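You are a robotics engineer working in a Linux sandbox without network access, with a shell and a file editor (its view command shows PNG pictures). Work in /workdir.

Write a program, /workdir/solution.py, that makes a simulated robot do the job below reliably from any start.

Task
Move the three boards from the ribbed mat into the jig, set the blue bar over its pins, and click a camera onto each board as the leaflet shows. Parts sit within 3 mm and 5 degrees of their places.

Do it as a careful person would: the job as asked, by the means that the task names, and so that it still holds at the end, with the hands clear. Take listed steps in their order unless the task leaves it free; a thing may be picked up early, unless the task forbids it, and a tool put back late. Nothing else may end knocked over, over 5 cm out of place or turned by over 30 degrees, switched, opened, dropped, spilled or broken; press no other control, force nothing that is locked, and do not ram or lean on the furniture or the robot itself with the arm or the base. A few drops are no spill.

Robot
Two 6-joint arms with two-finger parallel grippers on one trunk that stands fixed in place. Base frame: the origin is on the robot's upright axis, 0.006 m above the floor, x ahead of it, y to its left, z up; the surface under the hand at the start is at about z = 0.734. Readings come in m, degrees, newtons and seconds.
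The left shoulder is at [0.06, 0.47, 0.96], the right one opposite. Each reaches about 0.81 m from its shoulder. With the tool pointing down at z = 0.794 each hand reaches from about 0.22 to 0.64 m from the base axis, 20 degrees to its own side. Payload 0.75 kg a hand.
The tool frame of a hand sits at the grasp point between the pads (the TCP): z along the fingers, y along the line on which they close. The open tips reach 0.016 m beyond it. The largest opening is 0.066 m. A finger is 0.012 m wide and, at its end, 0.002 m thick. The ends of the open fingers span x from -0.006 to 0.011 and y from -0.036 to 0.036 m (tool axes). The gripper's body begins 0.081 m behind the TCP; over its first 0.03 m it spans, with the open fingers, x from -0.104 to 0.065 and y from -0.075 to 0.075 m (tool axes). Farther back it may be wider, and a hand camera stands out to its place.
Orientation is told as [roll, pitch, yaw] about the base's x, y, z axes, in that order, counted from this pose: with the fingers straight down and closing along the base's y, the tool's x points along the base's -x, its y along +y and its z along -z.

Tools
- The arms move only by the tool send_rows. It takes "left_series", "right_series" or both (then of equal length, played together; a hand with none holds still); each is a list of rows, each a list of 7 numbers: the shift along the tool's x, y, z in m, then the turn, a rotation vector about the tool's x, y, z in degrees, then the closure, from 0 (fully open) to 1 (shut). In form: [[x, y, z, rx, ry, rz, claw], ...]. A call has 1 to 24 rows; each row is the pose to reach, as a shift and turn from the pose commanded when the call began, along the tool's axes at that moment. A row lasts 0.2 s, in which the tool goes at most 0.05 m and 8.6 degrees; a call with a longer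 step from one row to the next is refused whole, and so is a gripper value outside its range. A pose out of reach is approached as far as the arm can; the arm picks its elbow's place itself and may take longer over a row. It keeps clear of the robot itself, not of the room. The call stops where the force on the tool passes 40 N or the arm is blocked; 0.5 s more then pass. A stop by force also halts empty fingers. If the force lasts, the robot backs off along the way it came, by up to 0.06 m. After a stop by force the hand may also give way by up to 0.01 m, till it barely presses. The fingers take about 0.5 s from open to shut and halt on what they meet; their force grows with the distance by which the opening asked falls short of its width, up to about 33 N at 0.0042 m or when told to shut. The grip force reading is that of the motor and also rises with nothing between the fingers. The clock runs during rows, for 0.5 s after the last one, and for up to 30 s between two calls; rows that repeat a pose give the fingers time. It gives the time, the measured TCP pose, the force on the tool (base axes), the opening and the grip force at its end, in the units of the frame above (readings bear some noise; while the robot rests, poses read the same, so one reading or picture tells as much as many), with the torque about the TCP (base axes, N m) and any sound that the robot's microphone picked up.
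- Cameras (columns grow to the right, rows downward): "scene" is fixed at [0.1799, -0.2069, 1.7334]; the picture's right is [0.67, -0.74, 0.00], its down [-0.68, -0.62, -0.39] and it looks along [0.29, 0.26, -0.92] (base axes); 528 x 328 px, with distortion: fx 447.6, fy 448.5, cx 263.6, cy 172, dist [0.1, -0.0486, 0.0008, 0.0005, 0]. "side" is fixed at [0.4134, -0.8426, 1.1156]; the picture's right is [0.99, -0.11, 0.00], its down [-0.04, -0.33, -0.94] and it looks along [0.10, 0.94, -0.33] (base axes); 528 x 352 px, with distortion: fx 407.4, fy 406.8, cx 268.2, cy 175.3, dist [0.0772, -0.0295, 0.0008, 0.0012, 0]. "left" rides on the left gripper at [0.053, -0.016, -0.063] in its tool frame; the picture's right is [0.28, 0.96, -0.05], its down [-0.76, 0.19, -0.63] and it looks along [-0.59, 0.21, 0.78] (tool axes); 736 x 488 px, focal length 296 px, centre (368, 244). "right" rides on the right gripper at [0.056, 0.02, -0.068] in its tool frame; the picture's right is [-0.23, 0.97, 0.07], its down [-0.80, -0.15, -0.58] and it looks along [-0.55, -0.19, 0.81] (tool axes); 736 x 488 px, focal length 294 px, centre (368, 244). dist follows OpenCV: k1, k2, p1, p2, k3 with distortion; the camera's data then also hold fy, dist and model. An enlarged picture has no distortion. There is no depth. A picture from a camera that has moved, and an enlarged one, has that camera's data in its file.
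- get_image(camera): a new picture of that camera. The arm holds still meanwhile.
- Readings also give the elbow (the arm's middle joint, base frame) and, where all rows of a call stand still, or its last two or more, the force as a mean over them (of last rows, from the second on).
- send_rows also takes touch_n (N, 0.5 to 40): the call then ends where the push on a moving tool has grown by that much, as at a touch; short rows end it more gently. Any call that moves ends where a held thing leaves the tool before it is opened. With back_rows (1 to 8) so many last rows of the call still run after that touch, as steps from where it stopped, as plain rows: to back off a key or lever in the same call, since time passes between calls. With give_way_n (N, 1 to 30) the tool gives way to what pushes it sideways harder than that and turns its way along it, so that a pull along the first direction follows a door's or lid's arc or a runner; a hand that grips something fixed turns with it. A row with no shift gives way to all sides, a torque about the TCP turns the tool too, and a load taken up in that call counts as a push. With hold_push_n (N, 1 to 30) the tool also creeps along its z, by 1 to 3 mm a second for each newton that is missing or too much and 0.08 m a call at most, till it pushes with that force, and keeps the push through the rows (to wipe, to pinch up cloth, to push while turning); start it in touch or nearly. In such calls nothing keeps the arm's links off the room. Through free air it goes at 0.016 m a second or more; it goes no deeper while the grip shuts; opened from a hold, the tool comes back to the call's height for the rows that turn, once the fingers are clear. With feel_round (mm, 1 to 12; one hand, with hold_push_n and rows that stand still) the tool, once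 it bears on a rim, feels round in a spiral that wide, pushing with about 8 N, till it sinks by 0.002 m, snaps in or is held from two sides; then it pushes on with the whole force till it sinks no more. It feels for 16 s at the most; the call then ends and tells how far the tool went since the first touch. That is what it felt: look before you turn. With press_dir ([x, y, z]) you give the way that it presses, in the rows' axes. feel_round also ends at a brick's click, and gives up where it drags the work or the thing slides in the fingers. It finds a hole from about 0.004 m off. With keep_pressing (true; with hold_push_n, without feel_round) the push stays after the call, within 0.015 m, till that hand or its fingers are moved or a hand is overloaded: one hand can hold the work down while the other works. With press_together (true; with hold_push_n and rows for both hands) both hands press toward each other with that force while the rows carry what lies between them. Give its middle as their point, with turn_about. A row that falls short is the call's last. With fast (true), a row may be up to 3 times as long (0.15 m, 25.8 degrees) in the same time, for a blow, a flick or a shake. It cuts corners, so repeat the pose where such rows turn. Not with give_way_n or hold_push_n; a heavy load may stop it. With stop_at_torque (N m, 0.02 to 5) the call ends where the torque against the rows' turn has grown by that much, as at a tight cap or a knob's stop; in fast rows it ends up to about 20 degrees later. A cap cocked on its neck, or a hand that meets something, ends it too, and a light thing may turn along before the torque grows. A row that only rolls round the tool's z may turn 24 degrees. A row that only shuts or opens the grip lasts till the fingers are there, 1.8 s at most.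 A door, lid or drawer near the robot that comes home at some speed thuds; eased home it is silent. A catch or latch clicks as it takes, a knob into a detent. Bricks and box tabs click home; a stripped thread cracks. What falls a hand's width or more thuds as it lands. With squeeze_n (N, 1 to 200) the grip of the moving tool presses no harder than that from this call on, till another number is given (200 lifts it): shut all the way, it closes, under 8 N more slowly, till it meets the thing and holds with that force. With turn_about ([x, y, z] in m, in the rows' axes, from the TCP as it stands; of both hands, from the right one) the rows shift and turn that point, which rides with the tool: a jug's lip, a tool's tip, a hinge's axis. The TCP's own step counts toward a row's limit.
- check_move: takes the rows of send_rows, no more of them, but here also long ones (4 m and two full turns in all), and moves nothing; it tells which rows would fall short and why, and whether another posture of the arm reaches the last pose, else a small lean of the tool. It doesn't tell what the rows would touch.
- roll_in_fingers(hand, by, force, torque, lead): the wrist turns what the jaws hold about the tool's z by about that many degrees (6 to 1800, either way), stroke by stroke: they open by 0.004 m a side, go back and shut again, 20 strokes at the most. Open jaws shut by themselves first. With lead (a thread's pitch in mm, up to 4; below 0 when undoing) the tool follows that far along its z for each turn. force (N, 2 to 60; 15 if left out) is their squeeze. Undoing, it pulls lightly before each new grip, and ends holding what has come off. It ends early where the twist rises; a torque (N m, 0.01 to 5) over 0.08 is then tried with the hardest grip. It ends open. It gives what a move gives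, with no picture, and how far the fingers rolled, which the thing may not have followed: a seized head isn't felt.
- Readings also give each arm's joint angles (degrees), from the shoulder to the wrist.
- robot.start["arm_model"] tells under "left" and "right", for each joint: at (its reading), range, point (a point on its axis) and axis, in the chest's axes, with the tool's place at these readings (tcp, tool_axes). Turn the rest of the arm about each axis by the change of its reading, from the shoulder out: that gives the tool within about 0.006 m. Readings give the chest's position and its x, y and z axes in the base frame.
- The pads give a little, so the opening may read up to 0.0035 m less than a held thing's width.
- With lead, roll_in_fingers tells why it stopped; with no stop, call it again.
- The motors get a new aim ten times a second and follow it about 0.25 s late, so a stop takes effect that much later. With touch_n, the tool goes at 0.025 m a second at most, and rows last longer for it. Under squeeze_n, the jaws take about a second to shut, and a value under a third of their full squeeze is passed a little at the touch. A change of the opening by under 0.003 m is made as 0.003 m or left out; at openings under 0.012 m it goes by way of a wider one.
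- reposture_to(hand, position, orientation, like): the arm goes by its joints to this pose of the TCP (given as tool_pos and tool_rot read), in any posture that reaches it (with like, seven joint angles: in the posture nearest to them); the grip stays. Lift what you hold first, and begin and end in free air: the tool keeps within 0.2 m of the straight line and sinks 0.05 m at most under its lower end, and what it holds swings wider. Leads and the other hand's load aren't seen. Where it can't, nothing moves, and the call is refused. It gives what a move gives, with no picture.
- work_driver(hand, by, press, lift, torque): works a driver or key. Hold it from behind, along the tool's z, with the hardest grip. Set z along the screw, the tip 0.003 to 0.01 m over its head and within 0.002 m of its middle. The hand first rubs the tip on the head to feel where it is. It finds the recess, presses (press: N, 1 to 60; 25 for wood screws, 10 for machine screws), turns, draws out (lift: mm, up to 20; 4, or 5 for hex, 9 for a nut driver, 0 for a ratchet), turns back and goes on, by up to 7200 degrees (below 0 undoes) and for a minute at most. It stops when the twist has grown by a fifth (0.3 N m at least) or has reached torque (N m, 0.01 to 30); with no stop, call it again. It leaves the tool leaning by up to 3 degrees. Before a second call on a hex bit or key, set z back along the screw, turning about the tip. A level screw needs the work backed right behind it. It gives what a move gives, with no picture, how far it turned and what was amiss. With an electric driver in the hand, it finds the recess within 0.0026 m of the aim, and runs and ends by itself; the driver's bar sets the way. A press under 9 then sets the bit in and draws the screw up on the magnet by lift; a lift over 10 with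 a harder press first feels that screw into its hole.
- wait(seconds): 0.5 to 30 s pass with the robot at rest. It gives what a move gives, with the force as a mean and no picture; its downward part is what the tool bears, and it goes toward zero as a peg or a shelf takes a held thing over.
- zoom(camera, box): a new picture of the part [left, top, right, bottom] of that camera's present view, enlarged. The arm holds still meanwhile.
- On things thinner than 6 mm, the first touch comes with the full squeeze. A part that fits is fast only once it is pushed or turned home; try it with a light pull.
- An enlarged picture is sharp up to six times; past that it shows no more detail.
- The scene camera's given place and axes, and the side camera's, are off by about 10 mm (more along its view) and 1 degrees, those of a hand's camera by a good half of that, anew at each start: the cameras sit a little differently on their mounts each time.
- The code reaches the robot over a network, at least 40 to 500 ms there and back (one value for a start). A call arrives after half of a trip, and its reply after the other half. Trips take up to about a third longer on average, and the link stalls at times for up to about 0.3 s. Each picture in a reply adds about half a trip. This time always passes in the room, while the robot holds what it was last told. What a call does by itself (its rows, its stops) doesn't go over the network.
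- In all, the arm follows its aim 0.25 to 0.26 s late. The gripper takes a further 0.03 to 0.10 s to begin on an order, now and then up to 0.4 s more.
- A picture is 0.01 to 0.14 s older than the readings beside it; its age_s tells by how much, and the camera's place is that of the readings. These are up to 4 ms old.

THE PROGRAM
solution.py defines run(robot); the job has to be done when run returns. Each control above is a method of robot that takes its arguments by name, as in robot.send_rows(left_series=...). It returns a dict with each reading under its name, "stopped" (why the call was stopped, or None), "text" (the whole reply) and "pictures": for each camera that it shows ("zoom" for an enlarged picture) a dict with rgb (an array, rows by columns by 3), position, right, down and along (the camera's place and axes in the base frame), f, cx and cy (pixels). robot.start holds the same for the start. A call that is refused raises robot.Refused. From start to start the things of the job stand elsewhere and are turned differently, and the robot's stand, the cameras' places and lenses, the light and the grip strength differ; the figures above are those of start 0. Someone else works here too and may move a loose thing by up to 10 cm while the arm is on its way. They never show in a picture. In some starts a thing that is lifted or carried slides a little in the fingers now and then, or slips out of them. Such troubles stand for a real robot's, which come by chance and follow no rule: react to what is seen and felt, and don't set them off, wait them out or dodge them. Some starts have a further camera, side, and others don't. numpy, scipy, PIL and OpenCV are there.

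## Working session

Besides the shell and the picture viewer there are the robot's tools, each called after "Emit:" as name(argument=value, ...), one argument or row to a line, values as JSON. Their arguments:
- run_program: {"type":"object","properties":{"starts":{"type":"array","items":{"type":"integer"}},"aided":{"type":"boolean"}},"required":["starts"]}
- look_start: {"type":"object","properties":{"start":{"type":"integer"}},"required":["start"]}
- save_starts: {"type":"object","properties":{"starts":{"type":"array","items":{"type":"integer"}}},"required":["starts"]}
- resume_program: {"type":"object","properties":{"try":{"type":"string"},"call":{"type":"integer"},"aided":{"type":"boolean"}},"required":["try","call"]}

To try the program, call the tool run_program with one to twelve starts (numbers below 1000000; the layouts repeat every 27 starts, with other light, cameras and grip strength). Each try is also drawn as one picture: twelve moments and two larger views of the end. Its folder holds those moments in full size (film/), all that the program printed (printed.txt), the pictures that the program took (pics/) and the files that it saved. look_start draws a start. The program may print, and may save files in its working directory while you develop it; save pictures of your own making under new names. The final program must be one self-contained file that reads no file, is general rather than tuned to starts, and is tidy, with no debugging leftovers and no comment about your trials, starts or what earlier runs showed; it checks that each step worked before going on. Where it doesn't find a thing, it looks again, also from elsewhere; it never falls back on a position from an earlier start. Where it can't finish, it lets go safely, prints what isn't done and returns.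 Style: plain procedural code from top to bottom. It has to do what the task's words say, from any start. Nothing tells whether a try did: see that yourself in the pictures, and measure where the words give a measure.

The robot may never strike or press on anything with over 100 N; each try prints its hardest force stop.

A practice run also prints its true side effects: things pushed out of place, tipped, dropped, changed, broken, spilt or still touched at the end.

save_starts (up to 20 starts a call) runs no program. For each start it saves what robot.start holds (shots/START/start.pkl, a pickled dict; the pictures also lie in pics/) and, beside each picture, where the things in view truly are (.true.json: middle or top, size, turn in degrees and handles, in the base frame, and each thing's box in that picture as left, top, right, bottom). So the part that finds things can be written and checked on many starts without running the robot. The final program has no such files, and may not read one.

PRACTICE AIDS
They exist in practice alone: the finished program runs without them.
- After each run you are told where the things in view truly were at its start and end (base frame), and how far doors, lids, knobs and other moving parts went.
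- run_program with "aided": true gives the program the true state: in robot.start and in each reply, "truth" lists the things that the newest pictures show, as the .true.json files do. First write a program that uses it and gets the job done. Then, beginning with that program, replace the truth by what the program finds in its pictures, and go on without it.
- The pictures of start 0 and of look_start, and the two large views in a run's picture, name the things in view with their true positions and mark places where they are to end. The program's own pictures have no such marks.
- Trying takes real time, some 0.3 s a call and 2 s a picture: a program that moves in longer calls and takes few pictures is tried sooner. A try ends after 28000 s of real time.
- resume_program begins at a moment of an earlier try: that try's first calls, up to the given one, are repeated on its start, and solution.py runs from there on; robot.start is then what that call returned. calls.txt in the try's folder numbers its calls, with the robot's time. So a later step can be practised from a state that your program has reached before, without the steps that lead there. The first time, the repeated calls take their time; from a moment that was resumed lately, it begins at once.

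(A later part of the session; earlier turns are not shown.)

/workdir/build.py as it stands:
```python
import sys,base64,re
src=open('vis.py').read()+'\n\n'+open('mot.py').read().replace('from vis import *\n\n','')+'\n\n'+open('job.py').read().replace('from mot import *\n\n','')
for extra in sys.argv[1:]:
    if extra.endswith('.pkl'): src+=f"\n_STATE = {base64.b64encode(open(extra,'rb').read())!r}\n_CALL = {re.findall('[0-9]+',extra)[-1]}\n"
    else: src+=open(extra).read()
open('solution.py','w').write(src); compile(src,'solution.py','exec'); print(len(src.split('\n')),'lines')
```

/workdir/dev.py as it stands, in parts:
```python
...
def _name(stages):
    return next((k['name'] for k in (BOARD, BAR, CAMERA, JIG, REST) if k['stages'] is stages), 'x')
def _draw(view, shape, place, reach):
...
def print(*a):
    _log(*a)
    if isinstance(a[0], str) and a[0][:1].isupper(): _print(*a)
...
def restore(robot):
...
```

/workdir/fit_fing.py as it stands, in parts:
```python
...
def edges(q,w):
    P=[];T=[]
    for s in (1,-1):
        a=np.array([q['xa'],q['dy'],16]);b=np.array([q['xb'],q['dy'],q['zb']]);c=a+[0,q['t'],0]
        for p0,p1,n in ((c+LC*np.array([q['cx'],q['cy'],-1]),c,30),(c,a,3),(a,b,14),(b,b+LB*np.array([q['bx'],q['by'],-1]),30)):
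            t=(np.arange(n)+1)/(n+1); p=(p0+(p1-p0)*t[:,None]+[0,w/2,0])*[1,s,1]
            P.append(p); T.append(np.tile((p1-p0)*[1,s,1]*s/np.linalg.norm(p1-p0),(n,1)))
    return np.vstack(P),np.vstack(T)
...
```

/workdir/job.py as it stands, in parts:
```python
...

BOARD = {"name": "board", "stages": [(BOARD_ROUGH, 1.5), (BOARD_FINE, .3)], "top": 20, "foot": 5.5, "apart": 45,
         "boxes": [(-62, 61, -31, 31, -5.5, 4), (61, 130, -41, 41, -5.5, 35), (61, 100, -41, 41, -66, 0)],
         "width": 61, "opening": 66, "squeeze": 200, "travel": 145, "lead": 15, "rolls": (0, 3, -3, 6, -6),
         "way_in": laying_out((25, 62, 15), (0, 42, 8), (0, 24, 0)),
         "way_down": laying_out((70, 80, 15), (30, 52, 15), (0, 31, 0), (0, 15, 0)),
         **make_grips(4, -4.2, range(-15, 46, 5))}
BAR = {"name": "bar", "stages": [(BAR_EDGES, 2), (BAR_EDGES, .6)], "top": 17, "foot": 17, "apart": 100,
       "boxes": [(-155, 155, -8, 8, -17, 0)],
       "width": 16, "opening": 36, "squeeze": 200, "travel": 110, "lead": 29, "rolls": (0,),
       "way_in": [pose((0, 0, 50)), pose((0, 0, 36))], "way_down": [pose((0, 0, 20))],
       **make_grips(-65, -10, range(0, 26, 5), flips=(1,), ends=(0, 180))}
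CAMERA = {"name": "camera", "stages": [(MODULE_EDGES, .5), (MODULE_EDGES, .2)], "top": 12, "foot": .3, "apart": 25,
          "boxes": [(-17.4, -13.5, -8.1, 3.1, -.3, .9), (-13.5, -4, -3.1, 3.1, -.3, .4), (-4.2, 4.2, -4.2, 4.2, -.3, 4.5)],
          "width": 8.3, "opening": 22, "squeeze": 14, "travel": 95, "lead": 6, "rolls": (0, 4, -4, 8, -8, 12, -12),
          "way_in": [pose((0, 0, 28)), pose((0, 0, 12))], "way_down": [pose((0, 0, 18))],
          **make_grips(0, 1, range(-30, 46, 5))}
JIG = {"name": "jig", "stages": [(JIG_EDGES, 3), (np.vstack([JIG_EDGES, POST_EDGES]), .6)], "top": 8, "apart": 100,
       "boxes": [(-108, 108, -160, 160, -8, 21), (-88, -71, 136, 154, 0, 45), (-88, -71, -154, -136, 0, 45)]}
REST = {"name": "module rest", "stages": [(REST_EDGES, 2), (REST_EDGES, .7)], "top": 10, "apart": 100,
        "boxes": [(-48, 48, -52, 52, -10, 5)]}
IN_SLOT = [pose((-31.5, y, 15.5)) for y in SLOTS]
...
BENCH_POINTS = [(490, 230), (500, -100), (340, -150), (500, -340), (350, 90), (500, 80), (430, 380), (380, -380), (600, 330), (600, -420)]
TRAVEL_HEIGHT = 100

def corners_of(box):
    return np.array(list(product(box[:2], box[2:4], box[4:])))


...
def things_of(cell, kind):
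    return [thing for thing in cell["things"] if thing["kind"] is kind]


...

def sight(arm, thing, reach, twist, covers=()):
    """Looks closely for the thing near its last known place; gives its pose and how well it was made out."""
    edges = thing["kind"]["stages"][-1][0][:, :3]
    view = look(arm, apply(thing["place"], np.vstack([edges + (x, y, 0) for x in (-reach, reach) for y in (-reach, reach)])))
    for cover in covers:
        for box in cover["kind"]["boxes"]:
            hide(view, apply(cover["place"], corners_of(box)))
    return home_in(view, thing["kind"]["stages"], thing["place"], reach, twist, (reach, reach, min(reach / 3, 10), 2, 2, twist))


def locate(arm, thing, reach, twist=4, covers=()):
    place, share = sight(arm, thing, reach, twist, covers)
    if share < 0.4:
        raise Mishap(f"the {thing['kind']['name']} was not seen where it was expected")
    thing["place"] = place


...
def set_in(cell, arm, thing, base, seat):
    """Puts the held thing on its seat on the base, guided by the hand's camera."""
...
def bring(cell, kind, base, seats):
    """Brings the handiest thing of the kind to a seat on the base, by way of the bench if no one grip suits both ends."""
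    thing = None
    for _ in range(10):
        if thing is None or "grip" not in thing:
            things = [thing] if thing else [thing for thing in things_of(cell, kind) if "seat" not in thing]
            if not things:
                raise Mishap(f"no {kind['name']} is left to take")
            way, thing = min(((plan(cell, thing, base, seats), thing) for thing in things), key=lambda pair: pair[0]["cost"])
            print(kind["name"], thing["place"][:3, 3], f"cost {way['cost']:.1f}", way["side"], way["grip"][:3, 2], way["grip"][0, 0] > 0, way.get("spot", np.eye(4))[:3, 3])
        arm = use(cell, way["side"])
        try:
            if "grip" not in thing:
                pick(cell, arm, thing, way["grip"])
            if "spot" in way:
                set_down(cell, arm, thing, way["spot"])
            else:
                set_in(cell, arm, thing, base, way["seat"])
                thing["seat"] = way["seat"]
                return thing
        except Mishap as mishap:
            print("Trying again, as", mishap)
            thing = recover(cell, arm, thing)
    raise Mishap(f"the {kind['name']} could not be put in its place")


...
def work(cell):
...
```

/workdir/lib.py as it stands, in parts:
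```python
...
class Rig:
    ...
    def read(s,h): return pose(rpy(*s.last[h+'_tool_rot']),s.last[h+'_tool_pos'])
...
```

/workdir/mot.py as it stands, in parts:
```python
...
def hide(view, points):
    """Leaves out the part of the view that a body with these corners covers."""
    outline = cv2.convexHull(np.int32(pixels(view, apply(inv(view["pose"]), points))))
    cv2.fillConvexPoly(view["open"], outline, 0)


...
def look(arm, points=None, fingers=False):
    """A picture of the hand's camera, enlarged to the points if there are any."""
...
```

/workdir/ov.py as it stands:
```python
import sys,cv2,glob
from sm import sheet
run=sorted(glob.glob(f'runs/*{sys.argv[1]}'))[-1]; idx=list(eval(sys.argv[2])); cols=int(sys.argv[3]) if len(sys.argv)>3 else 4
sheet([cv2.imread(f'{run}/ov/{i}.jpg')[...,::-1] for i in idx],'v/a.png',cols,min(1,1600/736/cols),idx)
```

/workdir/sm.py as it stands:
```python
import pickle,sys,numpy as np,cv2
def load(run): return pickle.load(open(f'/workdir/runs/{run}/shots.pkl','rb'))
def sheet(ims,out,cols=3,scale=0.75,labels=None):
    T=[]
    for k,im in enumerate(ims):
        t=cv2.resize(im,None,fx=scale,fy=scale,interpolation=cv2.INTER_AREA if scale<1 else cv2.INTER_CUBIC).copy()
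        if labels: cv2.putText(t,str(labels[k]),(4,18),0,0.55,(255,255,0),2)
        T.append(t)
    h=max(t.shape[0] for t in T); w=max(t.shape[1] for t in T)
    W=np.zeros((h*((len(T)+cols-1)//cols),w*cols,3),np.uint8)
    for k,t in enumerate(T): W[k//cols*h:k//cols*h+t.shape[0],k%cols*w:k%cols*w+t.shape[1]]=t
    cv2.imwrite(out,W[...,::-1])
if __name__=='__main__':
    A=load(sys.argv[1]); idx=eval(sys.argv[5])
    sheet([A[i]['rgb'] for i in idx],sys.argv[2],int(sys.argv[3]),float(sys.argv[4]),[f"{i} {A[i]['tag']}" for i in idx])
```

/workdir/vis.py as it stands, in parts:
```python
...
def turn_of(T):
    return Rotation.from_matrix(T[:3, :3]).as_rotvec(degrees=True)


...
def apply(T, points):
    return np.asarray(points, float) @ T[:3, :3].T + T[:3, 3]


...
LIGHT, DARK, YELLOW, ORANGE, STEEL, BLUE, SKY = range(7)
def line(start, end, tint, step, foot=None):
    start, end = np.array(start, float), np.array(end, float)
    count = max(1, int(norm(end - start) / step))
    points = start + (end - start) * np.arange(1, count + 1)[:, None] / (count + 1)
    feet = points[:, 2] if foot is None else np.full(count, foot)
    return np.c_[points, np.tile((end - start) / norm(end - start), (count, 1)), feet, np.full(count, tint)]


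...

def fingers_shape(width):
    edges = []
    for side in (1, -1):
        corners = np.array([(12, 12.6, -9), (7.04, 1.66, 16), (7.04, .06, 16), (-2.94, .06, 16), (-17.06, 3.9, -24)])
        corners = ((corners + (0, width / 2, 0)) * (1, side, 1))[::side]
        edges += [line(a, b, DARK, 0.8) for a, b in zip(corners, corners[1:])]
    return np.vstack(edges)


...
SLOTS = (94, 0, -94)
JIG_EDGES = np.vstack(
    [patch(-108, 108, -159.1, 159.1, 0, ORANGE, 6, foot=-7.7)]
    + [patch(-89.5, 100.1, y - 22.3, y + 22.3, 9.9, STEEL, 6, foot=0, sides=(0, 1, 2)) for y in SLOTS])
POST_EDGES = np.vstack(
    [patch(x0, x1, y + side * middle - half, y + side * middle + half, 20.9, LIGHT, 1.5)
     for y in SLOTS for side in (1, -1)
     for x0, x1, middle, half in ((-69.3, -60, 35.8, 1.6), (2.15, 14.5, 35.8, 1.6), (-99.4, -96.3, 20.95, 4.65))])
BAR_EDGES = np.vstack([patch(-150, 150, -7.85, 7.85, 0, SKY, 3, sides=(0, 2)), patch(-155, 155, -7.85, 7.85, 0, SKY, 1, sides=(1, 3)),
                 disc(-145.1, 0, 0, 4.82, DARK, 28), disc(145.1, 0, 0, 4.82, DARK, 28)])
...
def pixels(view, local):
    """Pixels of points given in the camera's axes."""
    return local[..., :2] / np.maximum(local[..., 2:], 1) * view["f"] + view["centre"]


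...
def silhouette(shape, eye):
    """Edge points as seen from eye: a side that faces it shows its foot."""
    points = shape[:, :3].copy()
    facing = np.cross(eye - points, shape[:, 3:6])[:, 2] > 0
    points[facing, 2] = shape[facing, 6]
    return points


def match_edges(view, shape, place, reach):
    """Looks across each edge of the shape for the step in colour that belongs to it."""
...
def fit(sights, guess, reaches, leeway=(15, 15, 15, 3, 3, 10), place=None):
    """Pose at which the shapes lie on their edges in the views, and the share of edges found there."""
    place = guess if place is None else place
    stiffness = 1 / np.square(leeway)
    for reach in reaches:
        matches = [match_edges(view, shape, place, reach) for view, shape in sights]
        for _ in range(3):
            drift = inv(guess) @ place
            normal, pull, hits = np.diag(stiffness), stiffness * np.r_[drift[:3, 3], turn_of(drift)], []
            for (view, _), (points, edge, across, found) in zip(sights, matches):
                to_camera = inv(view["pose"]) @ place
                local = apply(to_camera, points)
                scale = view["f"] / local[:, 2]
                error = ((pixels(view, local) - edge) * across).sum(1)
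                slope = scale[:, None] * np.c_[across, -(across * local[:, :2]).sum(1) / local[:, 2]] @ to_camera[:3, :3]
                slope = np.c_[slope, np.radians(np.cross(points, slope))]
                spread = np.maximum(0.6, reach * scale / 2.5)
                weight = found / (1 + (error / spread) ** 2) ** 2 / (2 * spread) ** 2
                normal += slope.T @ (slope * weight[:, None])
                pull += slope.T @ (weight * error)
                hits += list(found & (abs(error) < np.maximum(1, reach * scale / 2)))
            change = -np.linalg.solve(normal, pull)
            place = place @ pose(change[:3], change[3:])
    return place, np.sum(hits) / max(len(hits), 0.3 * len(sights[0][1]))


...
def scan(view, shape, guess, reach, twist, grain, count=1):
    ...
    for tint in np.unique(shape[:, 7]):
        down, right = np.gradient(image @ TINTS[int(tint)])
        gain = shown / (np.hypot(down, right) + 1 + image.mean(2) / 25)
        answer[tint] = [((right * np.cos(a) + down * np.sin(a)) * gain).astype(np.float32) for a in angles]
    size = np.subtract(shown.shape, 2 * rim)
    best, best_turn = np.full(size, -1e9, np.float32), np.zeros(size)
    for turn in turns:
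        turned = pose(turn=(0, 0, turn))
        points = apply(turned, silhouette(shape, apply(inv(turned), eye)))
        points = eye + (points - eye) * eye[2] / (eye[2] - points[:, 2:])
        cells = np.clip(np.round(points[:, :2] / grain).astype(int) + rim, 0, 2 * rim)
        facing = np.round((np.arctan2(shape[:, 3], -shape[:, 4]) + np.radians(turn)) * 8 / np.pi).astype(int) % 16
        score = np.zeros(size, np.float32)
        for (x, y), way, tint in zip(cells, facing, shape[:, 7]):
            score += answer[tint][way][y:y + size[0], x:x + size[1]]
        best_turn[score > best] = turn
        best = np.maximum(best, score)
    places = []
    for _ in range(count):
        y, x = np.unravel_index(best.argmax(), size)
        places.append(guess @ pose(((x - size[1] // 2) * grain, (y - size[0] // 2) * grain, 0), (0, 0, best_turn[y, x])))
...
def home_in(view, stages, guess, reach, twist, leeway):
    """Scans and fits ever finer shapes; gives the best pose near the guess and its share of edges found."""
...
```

Emit:
run_program(
  starts=[0],
)

```text
start 0: the program ran to its end; ended at 293 s after 143 calls; force stops 0; side effects: cam board a is still touched; picture: runs/021_start0/film.png
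truly, at the start (base frame, m): terminal board middle [0.418, 0.369, 0.754], turned 130.0 degrees; terminal board middle [0.481, 0.261, 0.754], turned -63.0 degrees; terminal board middle [0.5, 0.171, 0.754], turned -72.0 degrees; hold-down bar middle [0.375, -0.146, 0.743], turned 93.0 degrees; scanner camera module middle [0.503, -0.333, 0.752], turned -68.0 degrees; scanner camera module middle [0.519, -0.378, 0.752], turned -57.0 degrees; scanner camera module middle [0.551, -0.315, 0.752], turned -69.0 degrees; scanner camera module middle [0.567, -0.36, 0.752], turned 95.0 degrees; first receipt printer middle [0.343, 0.309, 0.759], turned to -12.9 degrees (shut 0.0, open 40.0); module rest middle [0.535, -0.344, 0.742], turned -70.0 degrees; ribbed foam mat middle [0.49, 0.283, 0.741], turned -63.0 degrees; third receipt printer middle [0.59, 0.2, 0.766], turned to 0.0 degrees (shut 0.0, open 40.0); second receipt printer middle [0.566, 0.302, 0.766], turned to 0.0 degrees (shut 0.0, open 40.0)
truly, at the end (base frame, m): terminal board middle [0.53, -0.008, 0.864], turned -77.0 degrees; terminal board middle [0.481, 0.261, 0.754], turned -63.0 degrees; terminal board middle [0.5, 0.171, 0.754], turned -72.0 degrees; hold-down bar middle [0.375, -0.146, 0.743], turned 93.0 degrees; scanner camera module middle [0.503, -0.333, 0.752], turned -68.0 degrees; scanner camera module middle [0.519, -0.378, 0.752], turned -57.0 degrees; scanner camera module middle [0.551, -0.315, 0.752], turned -69.0 degrees; scanner camera module middle [0.567, -0.36, 0.752], turned 95.0 degrees; first receipt printer middle [0.61, 0.01, 0.853], turned to -85.0 degrees (shut 0.0, open 40.0); third receipt printer middle [0.59, 0.2, 0.766], turned to 0.0 degrees (shut 0.0, open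 40.0); camera leaflet middle [0.837, -0.063, 0.867], turned -77.0 degrees; ribbed foam mat middle [0.49, 0.283, 0.741], turned -63.0 degrees; second receipt printer middle [0.566, 0.302, 0.766], turned to 0.0 degrees (shut 0.0, open 40.0); module rest middle [0.535, -0.344, 0.742], turned -70.0 degrees; carton of card readers middle [0.81, 0.272, 0.817], turned -80.0 degrees; carton of shield cans middle [0.809, 0.276, 0.762], turned -75.0 degrees
truly, parts that move: first receipt printer turns from 0 (shut) to 40 (open) degrees: -12.9 at the start, -85 to 1 on the way, -85 at the end; third receipt printer turns from 0 (shut) to 40 (open) degrees: 0 at the start, 0 to 0 on the way, 0 at the end; second receipt printer turns from 0 (shut) to 40 (open) degrees: 0 at the start, 0 to 0 on the way, 0 at the end
Trying again, as the jig was not seen where it was expected
Trying again, as the jig was not seen where it was expected
Trying again, as the jig was not seen where it was expected
Trying again, as the jig was not seen where it was expected
Trying again, as the jig was not seen where it was expected
Trying again, as the jig was not seen where it was expected
Trying again, as the jig was not seen where it was expected
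Trying again, as the jig was not seen where it was expected
Trying again, as the jig was not seen where it was expected
); r = _bring(cell, kind, *a); checkpoint(cell, 'after'); return r
                                        ~~~~~~^^^^^^^^^^^^^^^^
  File "solution.py", line 830, in bring
    raise Mishap(f"the {kind['name']} could not be put in its place")
<run_path>.Mishap: the board could not be put in its place

real 203 cpu 23
```

```bash
cd /workdir && grep -v nudge runs/021_start0/log.txt | cut -c1-200 | sed -n 15,36p
```

```text
  #13 c45 board check_hold<set_down r5 q0.86 d[-0.  0. -0.] [ 0.  -0.8 -0. ]
board [250.2  62.6 741.7] cost 6.5 right [ 0.5  0.  -0.9] True [0. 0. 0.]
  #14 c56 board pick r30 q0.85 d[-6.3  3.5  0. ] [1.9 1.2 4. ]
  #15 c58 board pick r8 q0.94 d[ 1.  -2.8  0.6] [ 0.7 -0.3 -0. ]
  #16 c60 board pick r4 q0.95 d[ 0.5 -0.9  0.3] [-0.   0.  -0.1]
  #17 c62 board pick r2 q0.95 d[-0.1 -0.6  0.2] [ 0.  -0.1  0. ]
  #18 c69 board check_hold<pick r5 q0.95 d[ 0.3 -0.9 -0.1] [0.1 0.1 0.1]
== state 69 set_in cpu 8
roll 3
  #19 c73 board check_hold<carry r5 q0.95 d[-0.  0. -0.] [ 0.1  3.7 -0.3]
  #20 c74 jig set_in<set_in r30 q0.60 d[  6.3 -16.8   3.9] [-1.1 -0.8 -2.4]
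roll 3
  #21 c76 board check_hold<set_in r2 q0.95 d[-0. -0. -0.] [ 0.   0.1 -0. ]
  #22 c77 jig set_in<set_in r8 q0.27 d[4.7 0.6 4.5] [ 0.2 -0.6 -0.7]
Trying again, as the jig was not seen where it was expected
== state 79 set_in cpu 10
roll 3
  #23 c81 board check_hold<carry r5 q0.94 d[-0.  0.  0.] [ 0.   0.1 -0. ]
  #24 c82 jig set_in<set_in r30 q0.62 d[ 1.7 -1.3  1.5] [ 0.4 -0.4 -0.5]
roll 3
  #25 c84 board check_hold<set_in r2 q0.94 d[ 0. -0. -0.] [-0.   0.1 -0. ]
  #26 c85 jig set_in<set_in r8 q0.26 d[5.  1.6 2.9] [-0.  -0.2 -0.1]
```

```bash
cd /workdir && python ov.py start0 "(19,20,21,22)" 2
```

```text
(no output)
```

View /workdir/v/a.png

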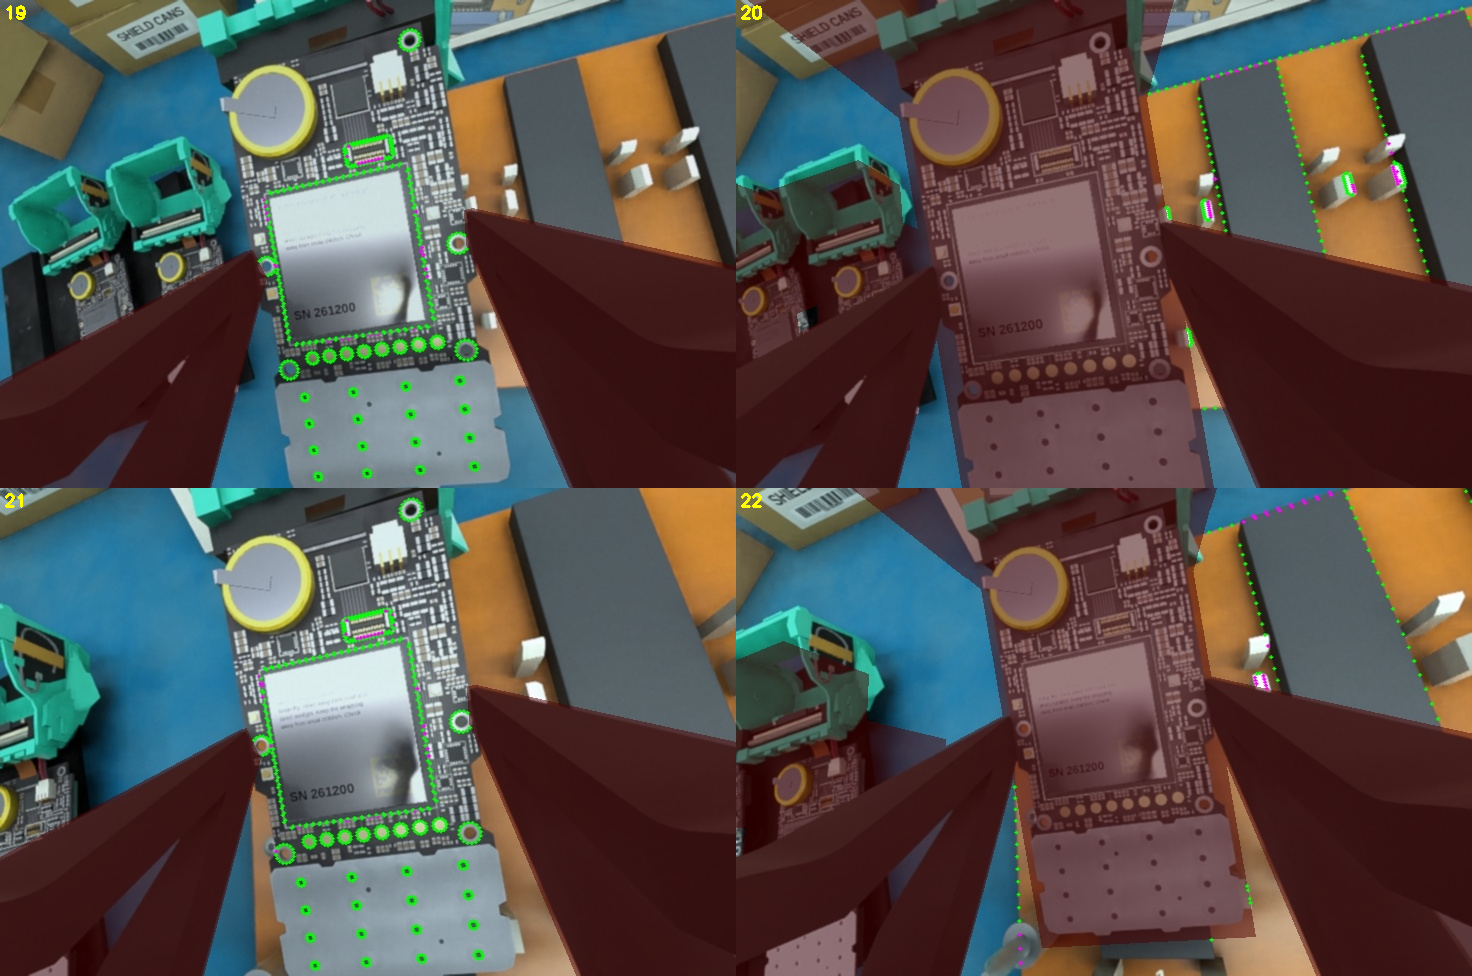

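```bash
cd /workdir && python - <<'E'
s=open('vis.py').read()
a=s.index('POST_EDGES ='); b=s.index('BAR_EDGES =')
s=s[:a]+'''JIG_POSTS = [np.array(corners) * (1, side, 1) + (0, slot, 0) for slot in SLOTS for side in (1, -1) for corners in (
    *([(x, y, z) for x in ends for y, z in chamfered(31.6, 34.2, 37.4)] for ends in ((-69.3, -60), (2.15, 14.5))),
    [(x, y, z) for x, z in chamfered(25.2, 28.2, 30.4) for y in (28.5, 35.8)],
    [(x, y, z) for x, z in chamfered(-93.2, -96.3, -99.4) for y in (16.3, 25.6)])]
'''+s[b:]
s=s.replace('''def fingers_shape(''','''def chamfered(face, crest, back):
    return (face, 0), (face, 16.6), (crest, 20.9), (back, 20.9), (back, 0)


def outline(corners, eye, tint, step):
    """The edges that bound a convex body as seen from eye."""
    shadow = (corners - eye)[:, :2] / (eye[2] - corners[:, 2:])
    ring = corners[cv2.convexHull(np.float32(shadow), returnPoints=False)[:, 0]]
    return np.vstack([line(a, b, tint, step) for a, b in zip(ring, np.roll(ring, -1, axis=0))])


def fingers_shape(''')
s=s.replace('''        points = apply(turned, silhouette(shape, apply(inv(turned), eye)))
        points = eye + (points - eye) * eye[2] / (eye[2] - points[:, 2:])
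        cells = np.clip(np.round(points[:, :2] / grain).astype(int) + rim, 0, 2 * rim)
        facing = np.round((np.arctan2(shape[:, 3], -shape[:, 4]) + np.radians(turn)) * 8 / np.pi).astype(int) % 16
''','''        points = silhouette(shape, apply(inv(turned), eye))
        points = apply(turned, [points, points + shape[:, 3:6]])
        points, onward = eye + (points - eye) * eye[2] / (eye[2] - points[..., 2:])
        cells = np.clip(np.round(points[:, :2] / grain).astype(int) + rim, 0, 2 * rim)
        facing = np.round(np.arctan2((onward - points)[:, 0], (points - onward)[:, 1]) * 8 / np.pi).astype(int) % 16
''')
s=s.replace("np.sum(hits) / max(len(hits), 0.3 * len(sights[0][1]))","np.sum(hits) / max(len(hits), 60)")
open('vis.py','w').write(s)
s=open('job.py').read()
s=s.replace('''"stages": [(JIG_EDGES, 3), (np.vstack([JIG_EDGES, POST_EDGES]), .6)], "top"''','''"stages": [(JIG_EDGES, 3), (JIG_EDGES, .6)], "posts": JIG_POSTS, "top"''')
a=s.index('def sight('); b=s.index('def locate(')
s=s[:a]+'''def sight(arm, thing, reach, twist, covers=()):
    """Looks closely for the thing near its last known place; gives its pose and how well it was made out."""
    *stages, (edges, grain) = thing["kind"]["stages"]
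    view = look(arm, apply(thing["place"], np.vstack([edges[:, :3] + (x, y, 0) for x in (-reach, reach) for y in (-reach, reach)])))
    for cover in covers:
        for box in cover["kind"]["boxes"]:
            hide(view, apply(cover["place"], corners_of(box)))
    eye = apply(inv(thing["place"]), view["pose"][:3, 3])
    stages.append((np.vstack([edges] + [outline(post, eye, SKY, 2.5) for post in thing["kind"].get("posts", ())]), grain))
    return home_in(view, stages, thing["place"], reach, twist, (reach, reach, min(reach / 3, 10), 2, 2, twist))


'''+s[b:]
s=s.replace('"foot": 5.5, "apart": 45,','"foot": 5.5, "apart": 45, "field": 150,').replace('"foot": 17, "apart": 100,','"foot": 17, "apart": 100, "field": 200,').replace('"foot": .3, "apart": 25,','"foot": .3, "apart": 25, "field": 70,')
open('job.py','w').write(s)
s=open('dev.py').read()
s=s.replace("if k['stages'] is stages","if k['stages'][0][0] is stages[0][0]")
open('dev.py','w').write(s)
E
cat > re.py.txt <<'E'
E
rm re.py.txt
cat > redo.py <<'E'
"""offline: redo home_in on saved overlays: python redo.py run idx... ; writes v/a.png"""
import sys,pickle,glob
from job import *
from sm import sheet
np.set_printoptions(suppress=True,precision=1)
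KINDS={k['name']:k for k in (BOARD,BAR,CAMERA,JIG,REST)}
def draw(view, shape, place, reach):
    im = np.clip(view['rgb'], 0, 255).astype(np.uint8); im[view['open'] == 0] = im[view['open'] == 0] // 2 + np.uint8((40, 0, 0))
    pts, edge, across, found = match_edges(view, shape, place, reach)
    if len(pts):
        at = pixels(view, apply(inv(view['pose']) @ place, pts)); good = found & (abs(((at - edge) * across).sum(1)) < 1.3)
        for (x, y), g in zip(at, good): cv2.circle(im, (int(round(x * 8)), int(round(y * 8))), 10, (0, 255, 0) if g else (255, 0, 255), -1, 16, 3)
    return im
def load(run,i):
    run=sorted(glob.glob(f'runs/*{run}*'))[-1]
    v,name,guess,reach,twist,leeway,place,share=pickle.load(open(f'{run}/ov/{i}.pkl','rb'))
    v['rgb']=cv2.imdecode(v['rgb'],1).astype(np.float32); v['open']=cv2.imdecode(v['open'],0)
    return v,KINDS[name],guess,reach,twist,leeway,place,share
def stages_of(kind,v,guess):
    *stages,(edges,grain)=kind['stages']; eye=apply(inv(guess),v['pose'][:3,3])
    return stages+[(np.vstack([edges]+[outline(p,eye,SKY,2.5) for p in kind.get('posts',())]),grain)]
if __name__=='__main__':
    ims=[];idx=list(eval(sys.argv[2]))
    for i in idx:
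        v,kind,guess,reach,twist,leeway,place,share=load(sys.argv[1],i)
        st=stages_of(kind,v,guess); p,q=home_in(v,st,guess,reach,twist,leeway); d=inv(place)@p
        print(i,kind['name'],f'q {share:.2f}->{q:.2f}',d[:3,3],turn_of(d)); ims.append(draw(v,st[-1][0],p,st[-1][1]))
    cols=int(sys.argv[3]) if len(sys.argv)>3 else 2
    sheet(ims,'v/a.png',cols,min(1,1600/736/cols),idx)
E
python redo.py 021_ "(20,22)"
```

```text
20 jig q 0.60->0.81 [-0.1  0.   0.2] [ 0.1  0.  -0. ]
22 jig q 0.27->0.68 [-0.1 -0.   0. ] [ 0. -0.  0.]
```

View /workdir/v/a.png

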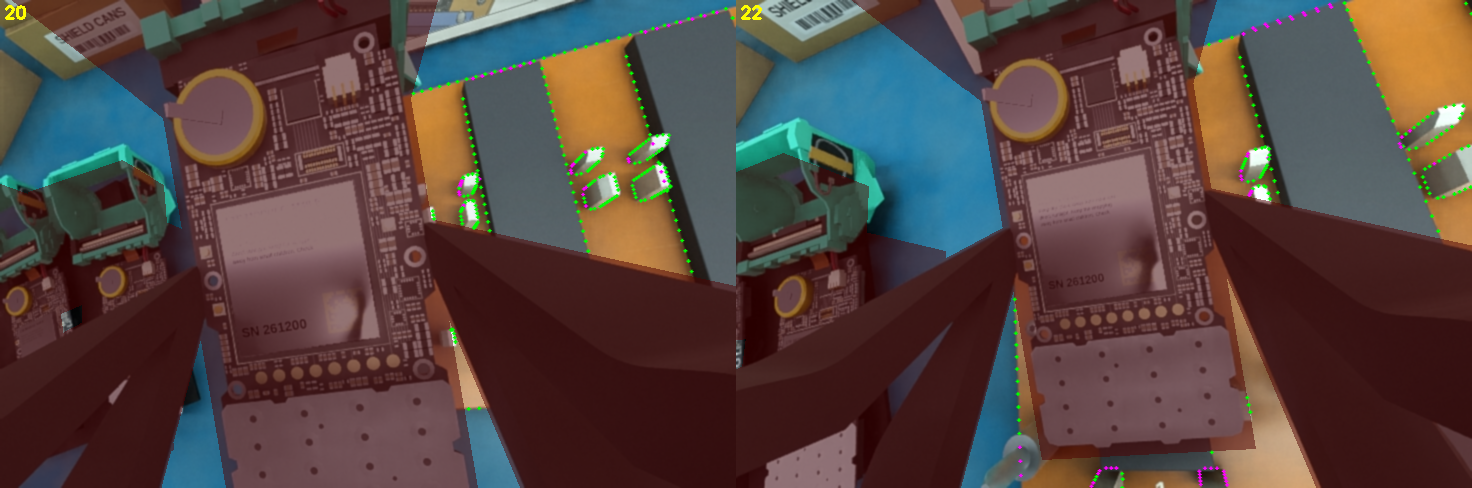

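```bash
cd /workdir && cat > x.py <<'E'


def _run(robot):
    cell = restore(robot)
    thing = next(t for t in cell['things'] if 'grip' in t)
    set_in(cell, cell['arms']['right'], thing, things_of(cell, JIG)[0], IN_SLOT[0])
    thing['seat'] = IN_SLOT[0]
    work(cell)
E
sed -i 's/for _ in range(10):/for _ in range(TRIES):/; s/^TRAVEL_HEIGHT = 100/TRAVEL_HEIGHT = 100\nTRIES = 10/' job.py; echo "TRIES = 5" >> dev.py
python build.py dev.py runs/021_start0/state69.pkl x.py
```

```text
976 lines
```

Emit:
resume_program(
  try="021_start0",
  call=69,
)

```text
start 0: the program ran to its end; ended at 672 s after 247 calls; force stops 0; side effects: cam bar is still touched; picture: runs/022_start0/film.png
truly, at the start (base frame, m): terminal board middle [0.418, 0.369, 0.754], turned 130.0 degrees; terminal board middle [0.481, 0.261, 0.754], turned -63.0 degrees; terminal board middle [0.5, 0.171, 0.754], turned -72.0 degrees; hold-down bar middle [0.375, -0.146, 0.743], turned 93.0 degrees; scanner camera module middle [0.503, -0.333, 0.752], turned -68.0 degrees; scanner camera module middle [0.519, -0.378, 0.752], turned -57.0 degrees; scanner camera module middle [0.551, -0.315, 0.752], turned -69.0 degrees; scanner camera module middle [0.567, -0.36, 0.752], turned 95.0 degrees; first receipt printer middle [0.343, 0.309, 0.759], turned to -12.9 degrees (shut 0.0, open 40.0); module rest middle [0.535, -0.344, 0.742], turned -70.0 degrees; ribbed foam mat middle [0.49, 0.283, 0.741], turned -63.0 degrees; third receipt printer middle [0.59, 0.2, 0.766], turned to 0.0 degrees (shut 0.0, open 40.0); second receipt printer middle [0.566, 0.302, 0.766], turned to 0.0 degrees (shut 0.0, open 40.0)
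truly, at the end (base frame, m): terminal board middle [0.549, -0.001, 0.761], turned -78.0 degrees; terminal board middle [0.589, -0.182, 0.758], turned -77.0 degrees; terminal board middle [0.569, -0.093, 0.758], turned -77.0 degrees; hold-down bar middle [0.52, -0.105, 0.863], turned 101.0 degrees; scanner camera module middle [0.503, -0.333, 0.752], turned -68.0 degrees; scanner camera module middle [0.519, -0.378, 0.752], turned -57.0 degrees; scanner camera module middle [0.551, -0.315, 0.752], turned -69.0 degrees; scanner camera module middle [0.567, -0.36, 0.752], turned 95.0 degrees; second receipt printer middle [0.682, -0.164, 0.77], turned to -0.0 degrees (shut 0.0, open 40.0); third receipt printer middle [0.662, -0.074, 0.77], turned to -0.0 degrees (shut 0.0, open 40.0); module rest middle [0.535, -0.344, 0.742], turned -70.0 degrees; first receipt printer middle [0.643, 0.011, 0.772], turned to -4.2 degrees (shut 0.0, open 40.0); camera leaflet middle [0.837, -0.063, 0.867], turned -77.0 degrees; ribbed foam mat middle [0.49, 0.282, 0.741], turned -63.0 degrees; carton of foam pads middle [0.716, 0.436, 0.872], turned -120.0 degrees; carton of sim holders middle [0.929, -0.374, 0.872], turned -98.0 degrees
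truly, parts that move: first receipt printer turns from 0 (shut) to 40 (open) degrees: -12.9 at the start, -85 to 1 on the way, -4.2 at the end; third receipt printer turns from 0 (shut) to 40 (open) degrees: 0 at the start, -85 to 0.2 on the way, -0 at the end; second receipt printer turns from 0 (shut) to 40 (open) degrees: 0 at the start, -85 to 0.7 on the way, -0 at the end
Trying again, as the right arm was stopped: stopped in row 8 (right hand): the held thing left the tool; the commanded pose is now the measured one
Trying again, as the jig was not seen where it was expected
Trying again, as the jig was not seen where it was expected
Trying again, as the jig was not seen where it was expected
Trying again, as the jig was not seen where it was expected
Trying again, as the jig was not seen where it was expected
']); r = _bring(cell, kind, *a); checkpoint(cell, 'after'); return r
                                        ~~~~~~^^^^^^^^^^^^^^^^
  File "solution.py", line 845, in bring
    raise Mishap(f"the {kind['name']} could not be put in its place")
<run_path>.Mishap: the bar could not be put in its place

real 331 cpu 27
```

```bash
cd /workdir && cat runs/022_start0/log.txt | cut -c1-150 | sed -n 1,32p; echo ...;  grep -v nudge runs/022_start0/log.txt | grep -v "board pick r[248] " | cut -c1-150 | sed -n 25,120p
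```

```text
== state 70 set_in cpu 0
roll 3
  #1 c74 board check_hold<carry r5 q0.95 d[-0.  0. -0.] [ 0.1  3.8 -0.3]
  #2 c75 jig set_in<set_in r30 q0.82 d[  6.3 -16.6   4.3] [-1.  -0.8 -2.5]
roll 3
  #3 c77 board check_hold<set_in r2 q0.95 d[-0. -0.  0.] [-0.   0.1 -0. ]
  #4 c78 jig set_in<set_in r8 q0.69 d[4.6 0.5 4.1] [ 0.1 -0.5 -0.6]
  #5 c80 board check_hold<set_in r2 q0.96 d[0. 0. 0.] [-0.  0. -0.]
  #6 c81 jig set_in<set_in r4 q0.80 d[-2.6  3.5 -1.4] [0.2 0.8 1.1]
    nudge c82 [-4.4  4.1 -7.4] miss [ 0.4 -1.2 -1.6] spare [13.5] F[-2.7, -2.8, 0.9] w60.0
  #7 c83 board check_hold<set_in r2 q0.96 d[-0. -0. -0.] [-0.  0. -0.]
  #8 c84 jig set_in<set_in r2 q0.64 d[ 0.2 -0.   0.2] [-0.1  0.   0. ]
    nudge c85 [-0.2  1.3  0.7] miss [-1.3 -0.1 -1.6] spare [13.5] F[-3.7, -3.0, 0.7] w60.0
  #9 c86 board check_hold<set_in r2 q0.96 d[-0.  0. -0.] [ 0. -0. -0.]
  #10 c87 jig set_in<set_in r2 q0.69 d[ 0.2  0.1 -0. ] [ 0. -0.  0.]
    nudge c88 [1.4 0.1 0.6] miss [0.8 0.7 0.3] spare [13.5] F[-1.3, -2.4, -0.1] w60.0
  #11 c89 board check_hold<set_in r2 q0.96 d[-0. -0.  0.] [-0.  0.  0.]
  #12 c90 jig set_in<set_in r2 q0.71 d[ 0.2 -0.1 -0.1] [0.  0.  0.1]
    nudge c91 [-0.7 -0.9 -0.4] miss [-0.4 -1.2 -2.7] spare [12.8] F[1.0, 1.4, 0.0] w60.0
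  #13 c92 board check_hold<set_in r2 q0.96 d[0. 0. 0.] [ 0. -0. -0.]
  #14 c93 jig set_in<set_in r2 q0.64 d[-0.1  0.2  0.2] [-0.   0.  -0.1]
    nudge c94 [  0.4   1.4 -12.2] miss [1.5 1.7 6.4] spare [11.2] F[-4.7, -4.3, 3.2] w60.0
    nudge c95 [ 0.  0. -3.] miss [0.2 0.3 2.7] spare [10.9] F[-5.7, -5.8, 3.8] w60.0
  #15 c96 board check_hold<set_in r3 q0.96 d[-0.  -0.  -0.1] [-0.1 -0.9 -0. ]
  #16 c97 jig set_in<set_in r3 q0.70 d[ 0.3 -0.   0.5] [-0.1 -0.1 -0.1]
set in [1.4 1.4 5.9] [ 3.8 -1.2 -0.1]
  #17 c100 board set_in<set_in r6 q0.92 d[-2.1 -0.4 -0.4] [-0.1  0.1  0.2]
  #18 c101 jig set_in<set_in r6 q0.77 d[-1.8 -0.2 -1.6] [0.2 0.1 0.1]
check [1.3 1.3 6.6] [ 3.4 -1.3 -0. ]
== state 101 board cpu 5
board [486.4 159.3 757.2] cost 5.9 left [ 0.2  0.  -1. ] True [250.   30.  739.3]
  #19 c108 board pick r30 q0.83 d[13.1  9.1 -2.7] [ 0.3 -0.3  0.7]
...
board [486.4 159.3 757.2] cost 5.9 left [ 0.2  0.  -1. ] True [250.   30.  739.3]
  #19 c108 board pick r30 q0.83 d[13.1  9.1 -2.7] [ 0.3 -0.3  0.7]
  #23 c122 board check_hold<pick r5 q0.84 d[ 0.9 -0.8  0. ] [-0.2  0.   0.1]
  #24 c124 board check_hold<carry r5 q0.86 d[-0. -0. -0.] [ 0.  0. -0.]
  #25 c127 board check_hold<set_down r5 q0.85 d[-0.  0.  0.] [ 0.1 -0.8 -0. ]
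board [249.3  30.9 747.2] cost 1.5 right [ 0.3  0.  -0.9] True [0. 0. 0.]
  #26 c136 board pick r30 q0.85 d[-9.5  3.3 -5.9] [2.2 0.9 3.7]
    !! 147 [] stopped in row 8 (right hand): the held thing left the tool; the commanded pose is now the measured one
Trying again, as the right arm was stopped: stopped in row 8 (right hand): the held thing left the tool; the commanded pose is now the measured one
  #30 c155 board discover<survey r7.5 q0.88 d[-0.3 -0.2 -1.2] [0.5 0.8 0.1]
board [240.6  21.3 740.9] cost 1.5 right [ 0.3  0.  -0.9] True [0. 0. 0.]
  #31 c159 board pick r30 q0.85 d[-7.7 -6.9  0.3] [1.  0.3 4.4]
  #35 c172 board check_hold<pick r5 q0.93 d[ 0.5 -0.7  0.3] [-0.1 -0.1 -0.2]
== state 172 set_in cpu 10
roll 0
  #36 c176 board check_hold<carry r5 q0.44 d[-0.4 -0.3  0.1] [ 1.2  4.  -1.1]
  #37 c177 jig set_in<set_in r30 q0.83 d[-2.5  3.2 -2.8] [0.4 0.1 0.2]
roll 0
  #38 c179 board check_hold<set_in r2 q0.94 d[ 0.5  0.3 -0.5] [-1.2  4.9  0.9]
  #39 c180 jig set_in<set_in r8 q0.78 d[ 5.8 -2.4  3.1] [-0.5 -0.4 -0.7]
  #40 c182 board check_hold<set_in r2 q0.96 d[ 0.  -0.  -0.1] [-0.   0.1  0. ]
  #41 c183 jig set_in<set_in r4 q0.81 d[-1.4  2.2  0.3] [0.2 0.1 0.5]
  #42 c185 board check_hold<set_in r2 q0.96 d[ 0.  0. -0.] [ 0.  0. -0.]
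  #43 c186 jig set_in<set_in r2 q0.78 d[0.2 0.2 0.1] [-0.1  0.1  0.2]
  #44 c188 board check_hold<set_in r2 q0.97 d[-0. -0.  0.] [ 0. -0.  0.]
  #45 c189 jig set_in<set_in r2 q0.74 d[-0.1 -0.  -0.1] [-0.1  0.1 -0. ]
  #46 c192 board check_hold<set_in r3 q0.96 d[-0. -0.  0.] [-0. -0.  0.]
  #47 c193 jig set_in<set_in r3 q0.65 d[ 0.8 -0.1  0.6] [ 0.  -0.1 -0.1]
set in [ 0.8 -0.4  2.8] [ 0.3  0.1 -0.1]
  #48 c196 board set_in<set_in r6 q0.92 d[-1.4  0.4 -0.1] [-0.1  0.   0.2]
  #49 c197 jig set_in<set_in r6 q0.83 d[-1.7  0.4 -1.1] [0.1 0.1 0.1]
check [ 1.1 -0.3  3.8] [0. 0. 0.]
== state 197 after cpu 14
== state 197 board cpu 14
board [474.7 249.6 755.4] cost 5.3 left [ 0.2  0.  -1. ] True [250.   30.  739.3]
  #50 c204 board pick r30 q0.84 d[ 7.2  8.1 -1. ] [ 0.1 -0.7  1.1]
  #54 c217 board check_hold<pick r5 q0.85 d[ 0.8 -1.4  0.3] [-0.1 -0.3  0.1]
  #55 c219 board check_hold<carry r5 q0.86 d[-0.  0. -0.] [ 0.  0. -0.]
  #56 c222 board check_hold<set_down r5 q0.85 d[-0.  0. -0.] [-0.  -0.4 -0. ]
board [249.4  32.9 741.6] cost 1.0 right [ 0.3  0.  -1. ] True [0. 0. 0.]
  #57 c232 board pick r30 q0.86 d[-10.3   3.1   0.3] [1.8 1.2 3.5]
  #61 c245 board check_hold<pick r5 q0.89 d[-0.2  0.2  0.6] [0.2 0.3 0. ]
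== state 245 set_in cpu 18
roll 0
  #62 c249 board check_hold<carry r5 q0.93 d[-0.1  0.  -0. ] [ 0.   0.1 -0. ]
  #63 c250 jig set_in<set_in r30 q0.87 d[-4.6  5.4 -0.3] [0.2 0.1 0.4]
roll 0
  #64 c252 board check_hold<set_in r2 q0.93 d[ 0. -0. -0.] [-0.   0.1 -0. ]
  #65 c253 jig set_in<set_in r8 q0.88 d[ 4.7 -1.6  1.1] [ 0.2 -0.1 -0.1]
  #66 c255 board check_hold<set_in r2 q0.91 d[-0. -0.  0.] [ 0. -0. -0.]
  #67 c256 jig set_in<set_in r4 q0.46 d[-1.9  3.1 -0.1] [0.  0.8 0.6]
  #68 c258 board check_hold<set_in r2 q0.90 d[ 0.  0. -0.] [-0. -0. -0.]
  #69 c259 jig set_in<set_in r2 q0.49 d[ 0.3 -0.1  0. ] [-0.2 -0.   0.1]
  #70 c261 board check_hold<set_in r2 q0.89 d[0. 0. 0.] [-0.  0. -0.]
  #71 c262 jig set_in<set_in r2 q0.56 d[0.2 0.  0.1] [ 0.2  0.4 -0.1]
  #72 c264 board check_hold<set_in r2 q0.89 d[-0.  0. -0.] [-0.  0. -0.]
  #73 c265 jig set_in<set_in r2 q0.54 d[-0.1  0.1  0.2] [-0.  0.  0.]
  #74 c268 board check_hold<set_in r3 q0.90 d[-0.  0.  0.] [-0.   0.3 -0. ]
  #75 c269 jig set_in<set_in r3 q0.59 d[ 0.6 -0.4  0.1] [-0.1  0.  -0.1]
set in [ 1.3 -0.4  4. ] [ 0.8 -1.1  0.2]
  #76 c272 board set_in<set_in r6 q0.90 d[-1.6  0.6 -0.1] [-0.1  0.1  0.1]
  #77 c273 jig set_in<set_in r6 q0.79 d[-1.8  0.9  2.1] [ 0.7 -1.1  0.2]
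check [ 1.6 -0.5  3.5] [0.  0.2 0.1]
== state 273 after cpu 22
== state 273 bar cpu 22
bar [ 358.9 -151.   755.3] cost 0.5 right [ 0.3  0.  -1. ] True [0. 0. 0.]
  #78 c279 bar pick r30 q1.00 d[  4.  -12.2  -4.1] [-0.8 -0.1 -0.5]
  #79 c281 bar pick r8 q1.00 d[-1.  -2.7  1.1] [-1.3  0.4 -0.1]
  #80 c283 bar pick r4 q0.99 d[-0.2 -1.4  0.4] [-1.  -0.1 -0.1]
  #81 c285 bar pick r2 q1.00 d[ 0.1 -0.3  0.2] [-0.3  0.  -0.1]
  #82 c291 bar check_hold<pick r5 q0.97 d[-1.2 -0.8 -1.8] [-1.   2.1 -0.6]
== state 291 set_in cpu 23
roll 0
  #83 c293 bar check_hold<carry r5 q0.84 d[ 0.9  0.3 -1.7] [0.  1.  0.1]
  #84 c294 jig set_in<set_in r30 q0.19 d[-17.5   5.2   0.4] [-0.4  0.2  0.1]
Trying again, as the jig was not seen where it was expected
== state 296 set_in cpu 24
roll 0
  #85 c298 bar check_hold<carry r5 q0.82 d[ 0.   0.1 -0.7] [0.3 0.3 0. ]
  #86 c299 jig set_in<set_in r30 q0.18 d[-18.    5.1   1. ] [-0.3  0.2  0.4]
Trying again, as the jig was not seen where it was expected
== state 301 set_in cpu 25
roll 0
  #87 c303 bar check_hold<carry r5 q0.83 d[-0.4  0.  -0.2] [ 0.3 -0.  -0. ]
  #88 c304 jig set_in<set_in r30 q0.05 d[-19.   11.8   1.4] [-0.3 -0.1 -4.8]
Trying again, as the jig was not seen where it was expected
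== state 306 set_in cpu 26
roll 0
  #89 c308 bar check_hold<carry r5 q0.83 d[ 0.2  0.  -0.2] [0.2 0.2 0. ]
  #90 c309 jig set_in<set_in r30 q0.16 d[-17.2   5.6  -0.4] [-0.3 -0.  -0.4]
Trying again, as the jig was not seen where it was expected
== state 311 set_in cpu 26
roll 0
  #91 c313 bar check_hold<carry r5 q0.82 d[-0.2 -0.  -0.1] [ 0.2  0.  -0. ]
  #92 c314 jig set_in<set_in r30 q0.06 d[-11.1  10.8  -1.3] [-0.3 -0.2 -5.3]
Trying again, as the jig was not seen where it was expected
```

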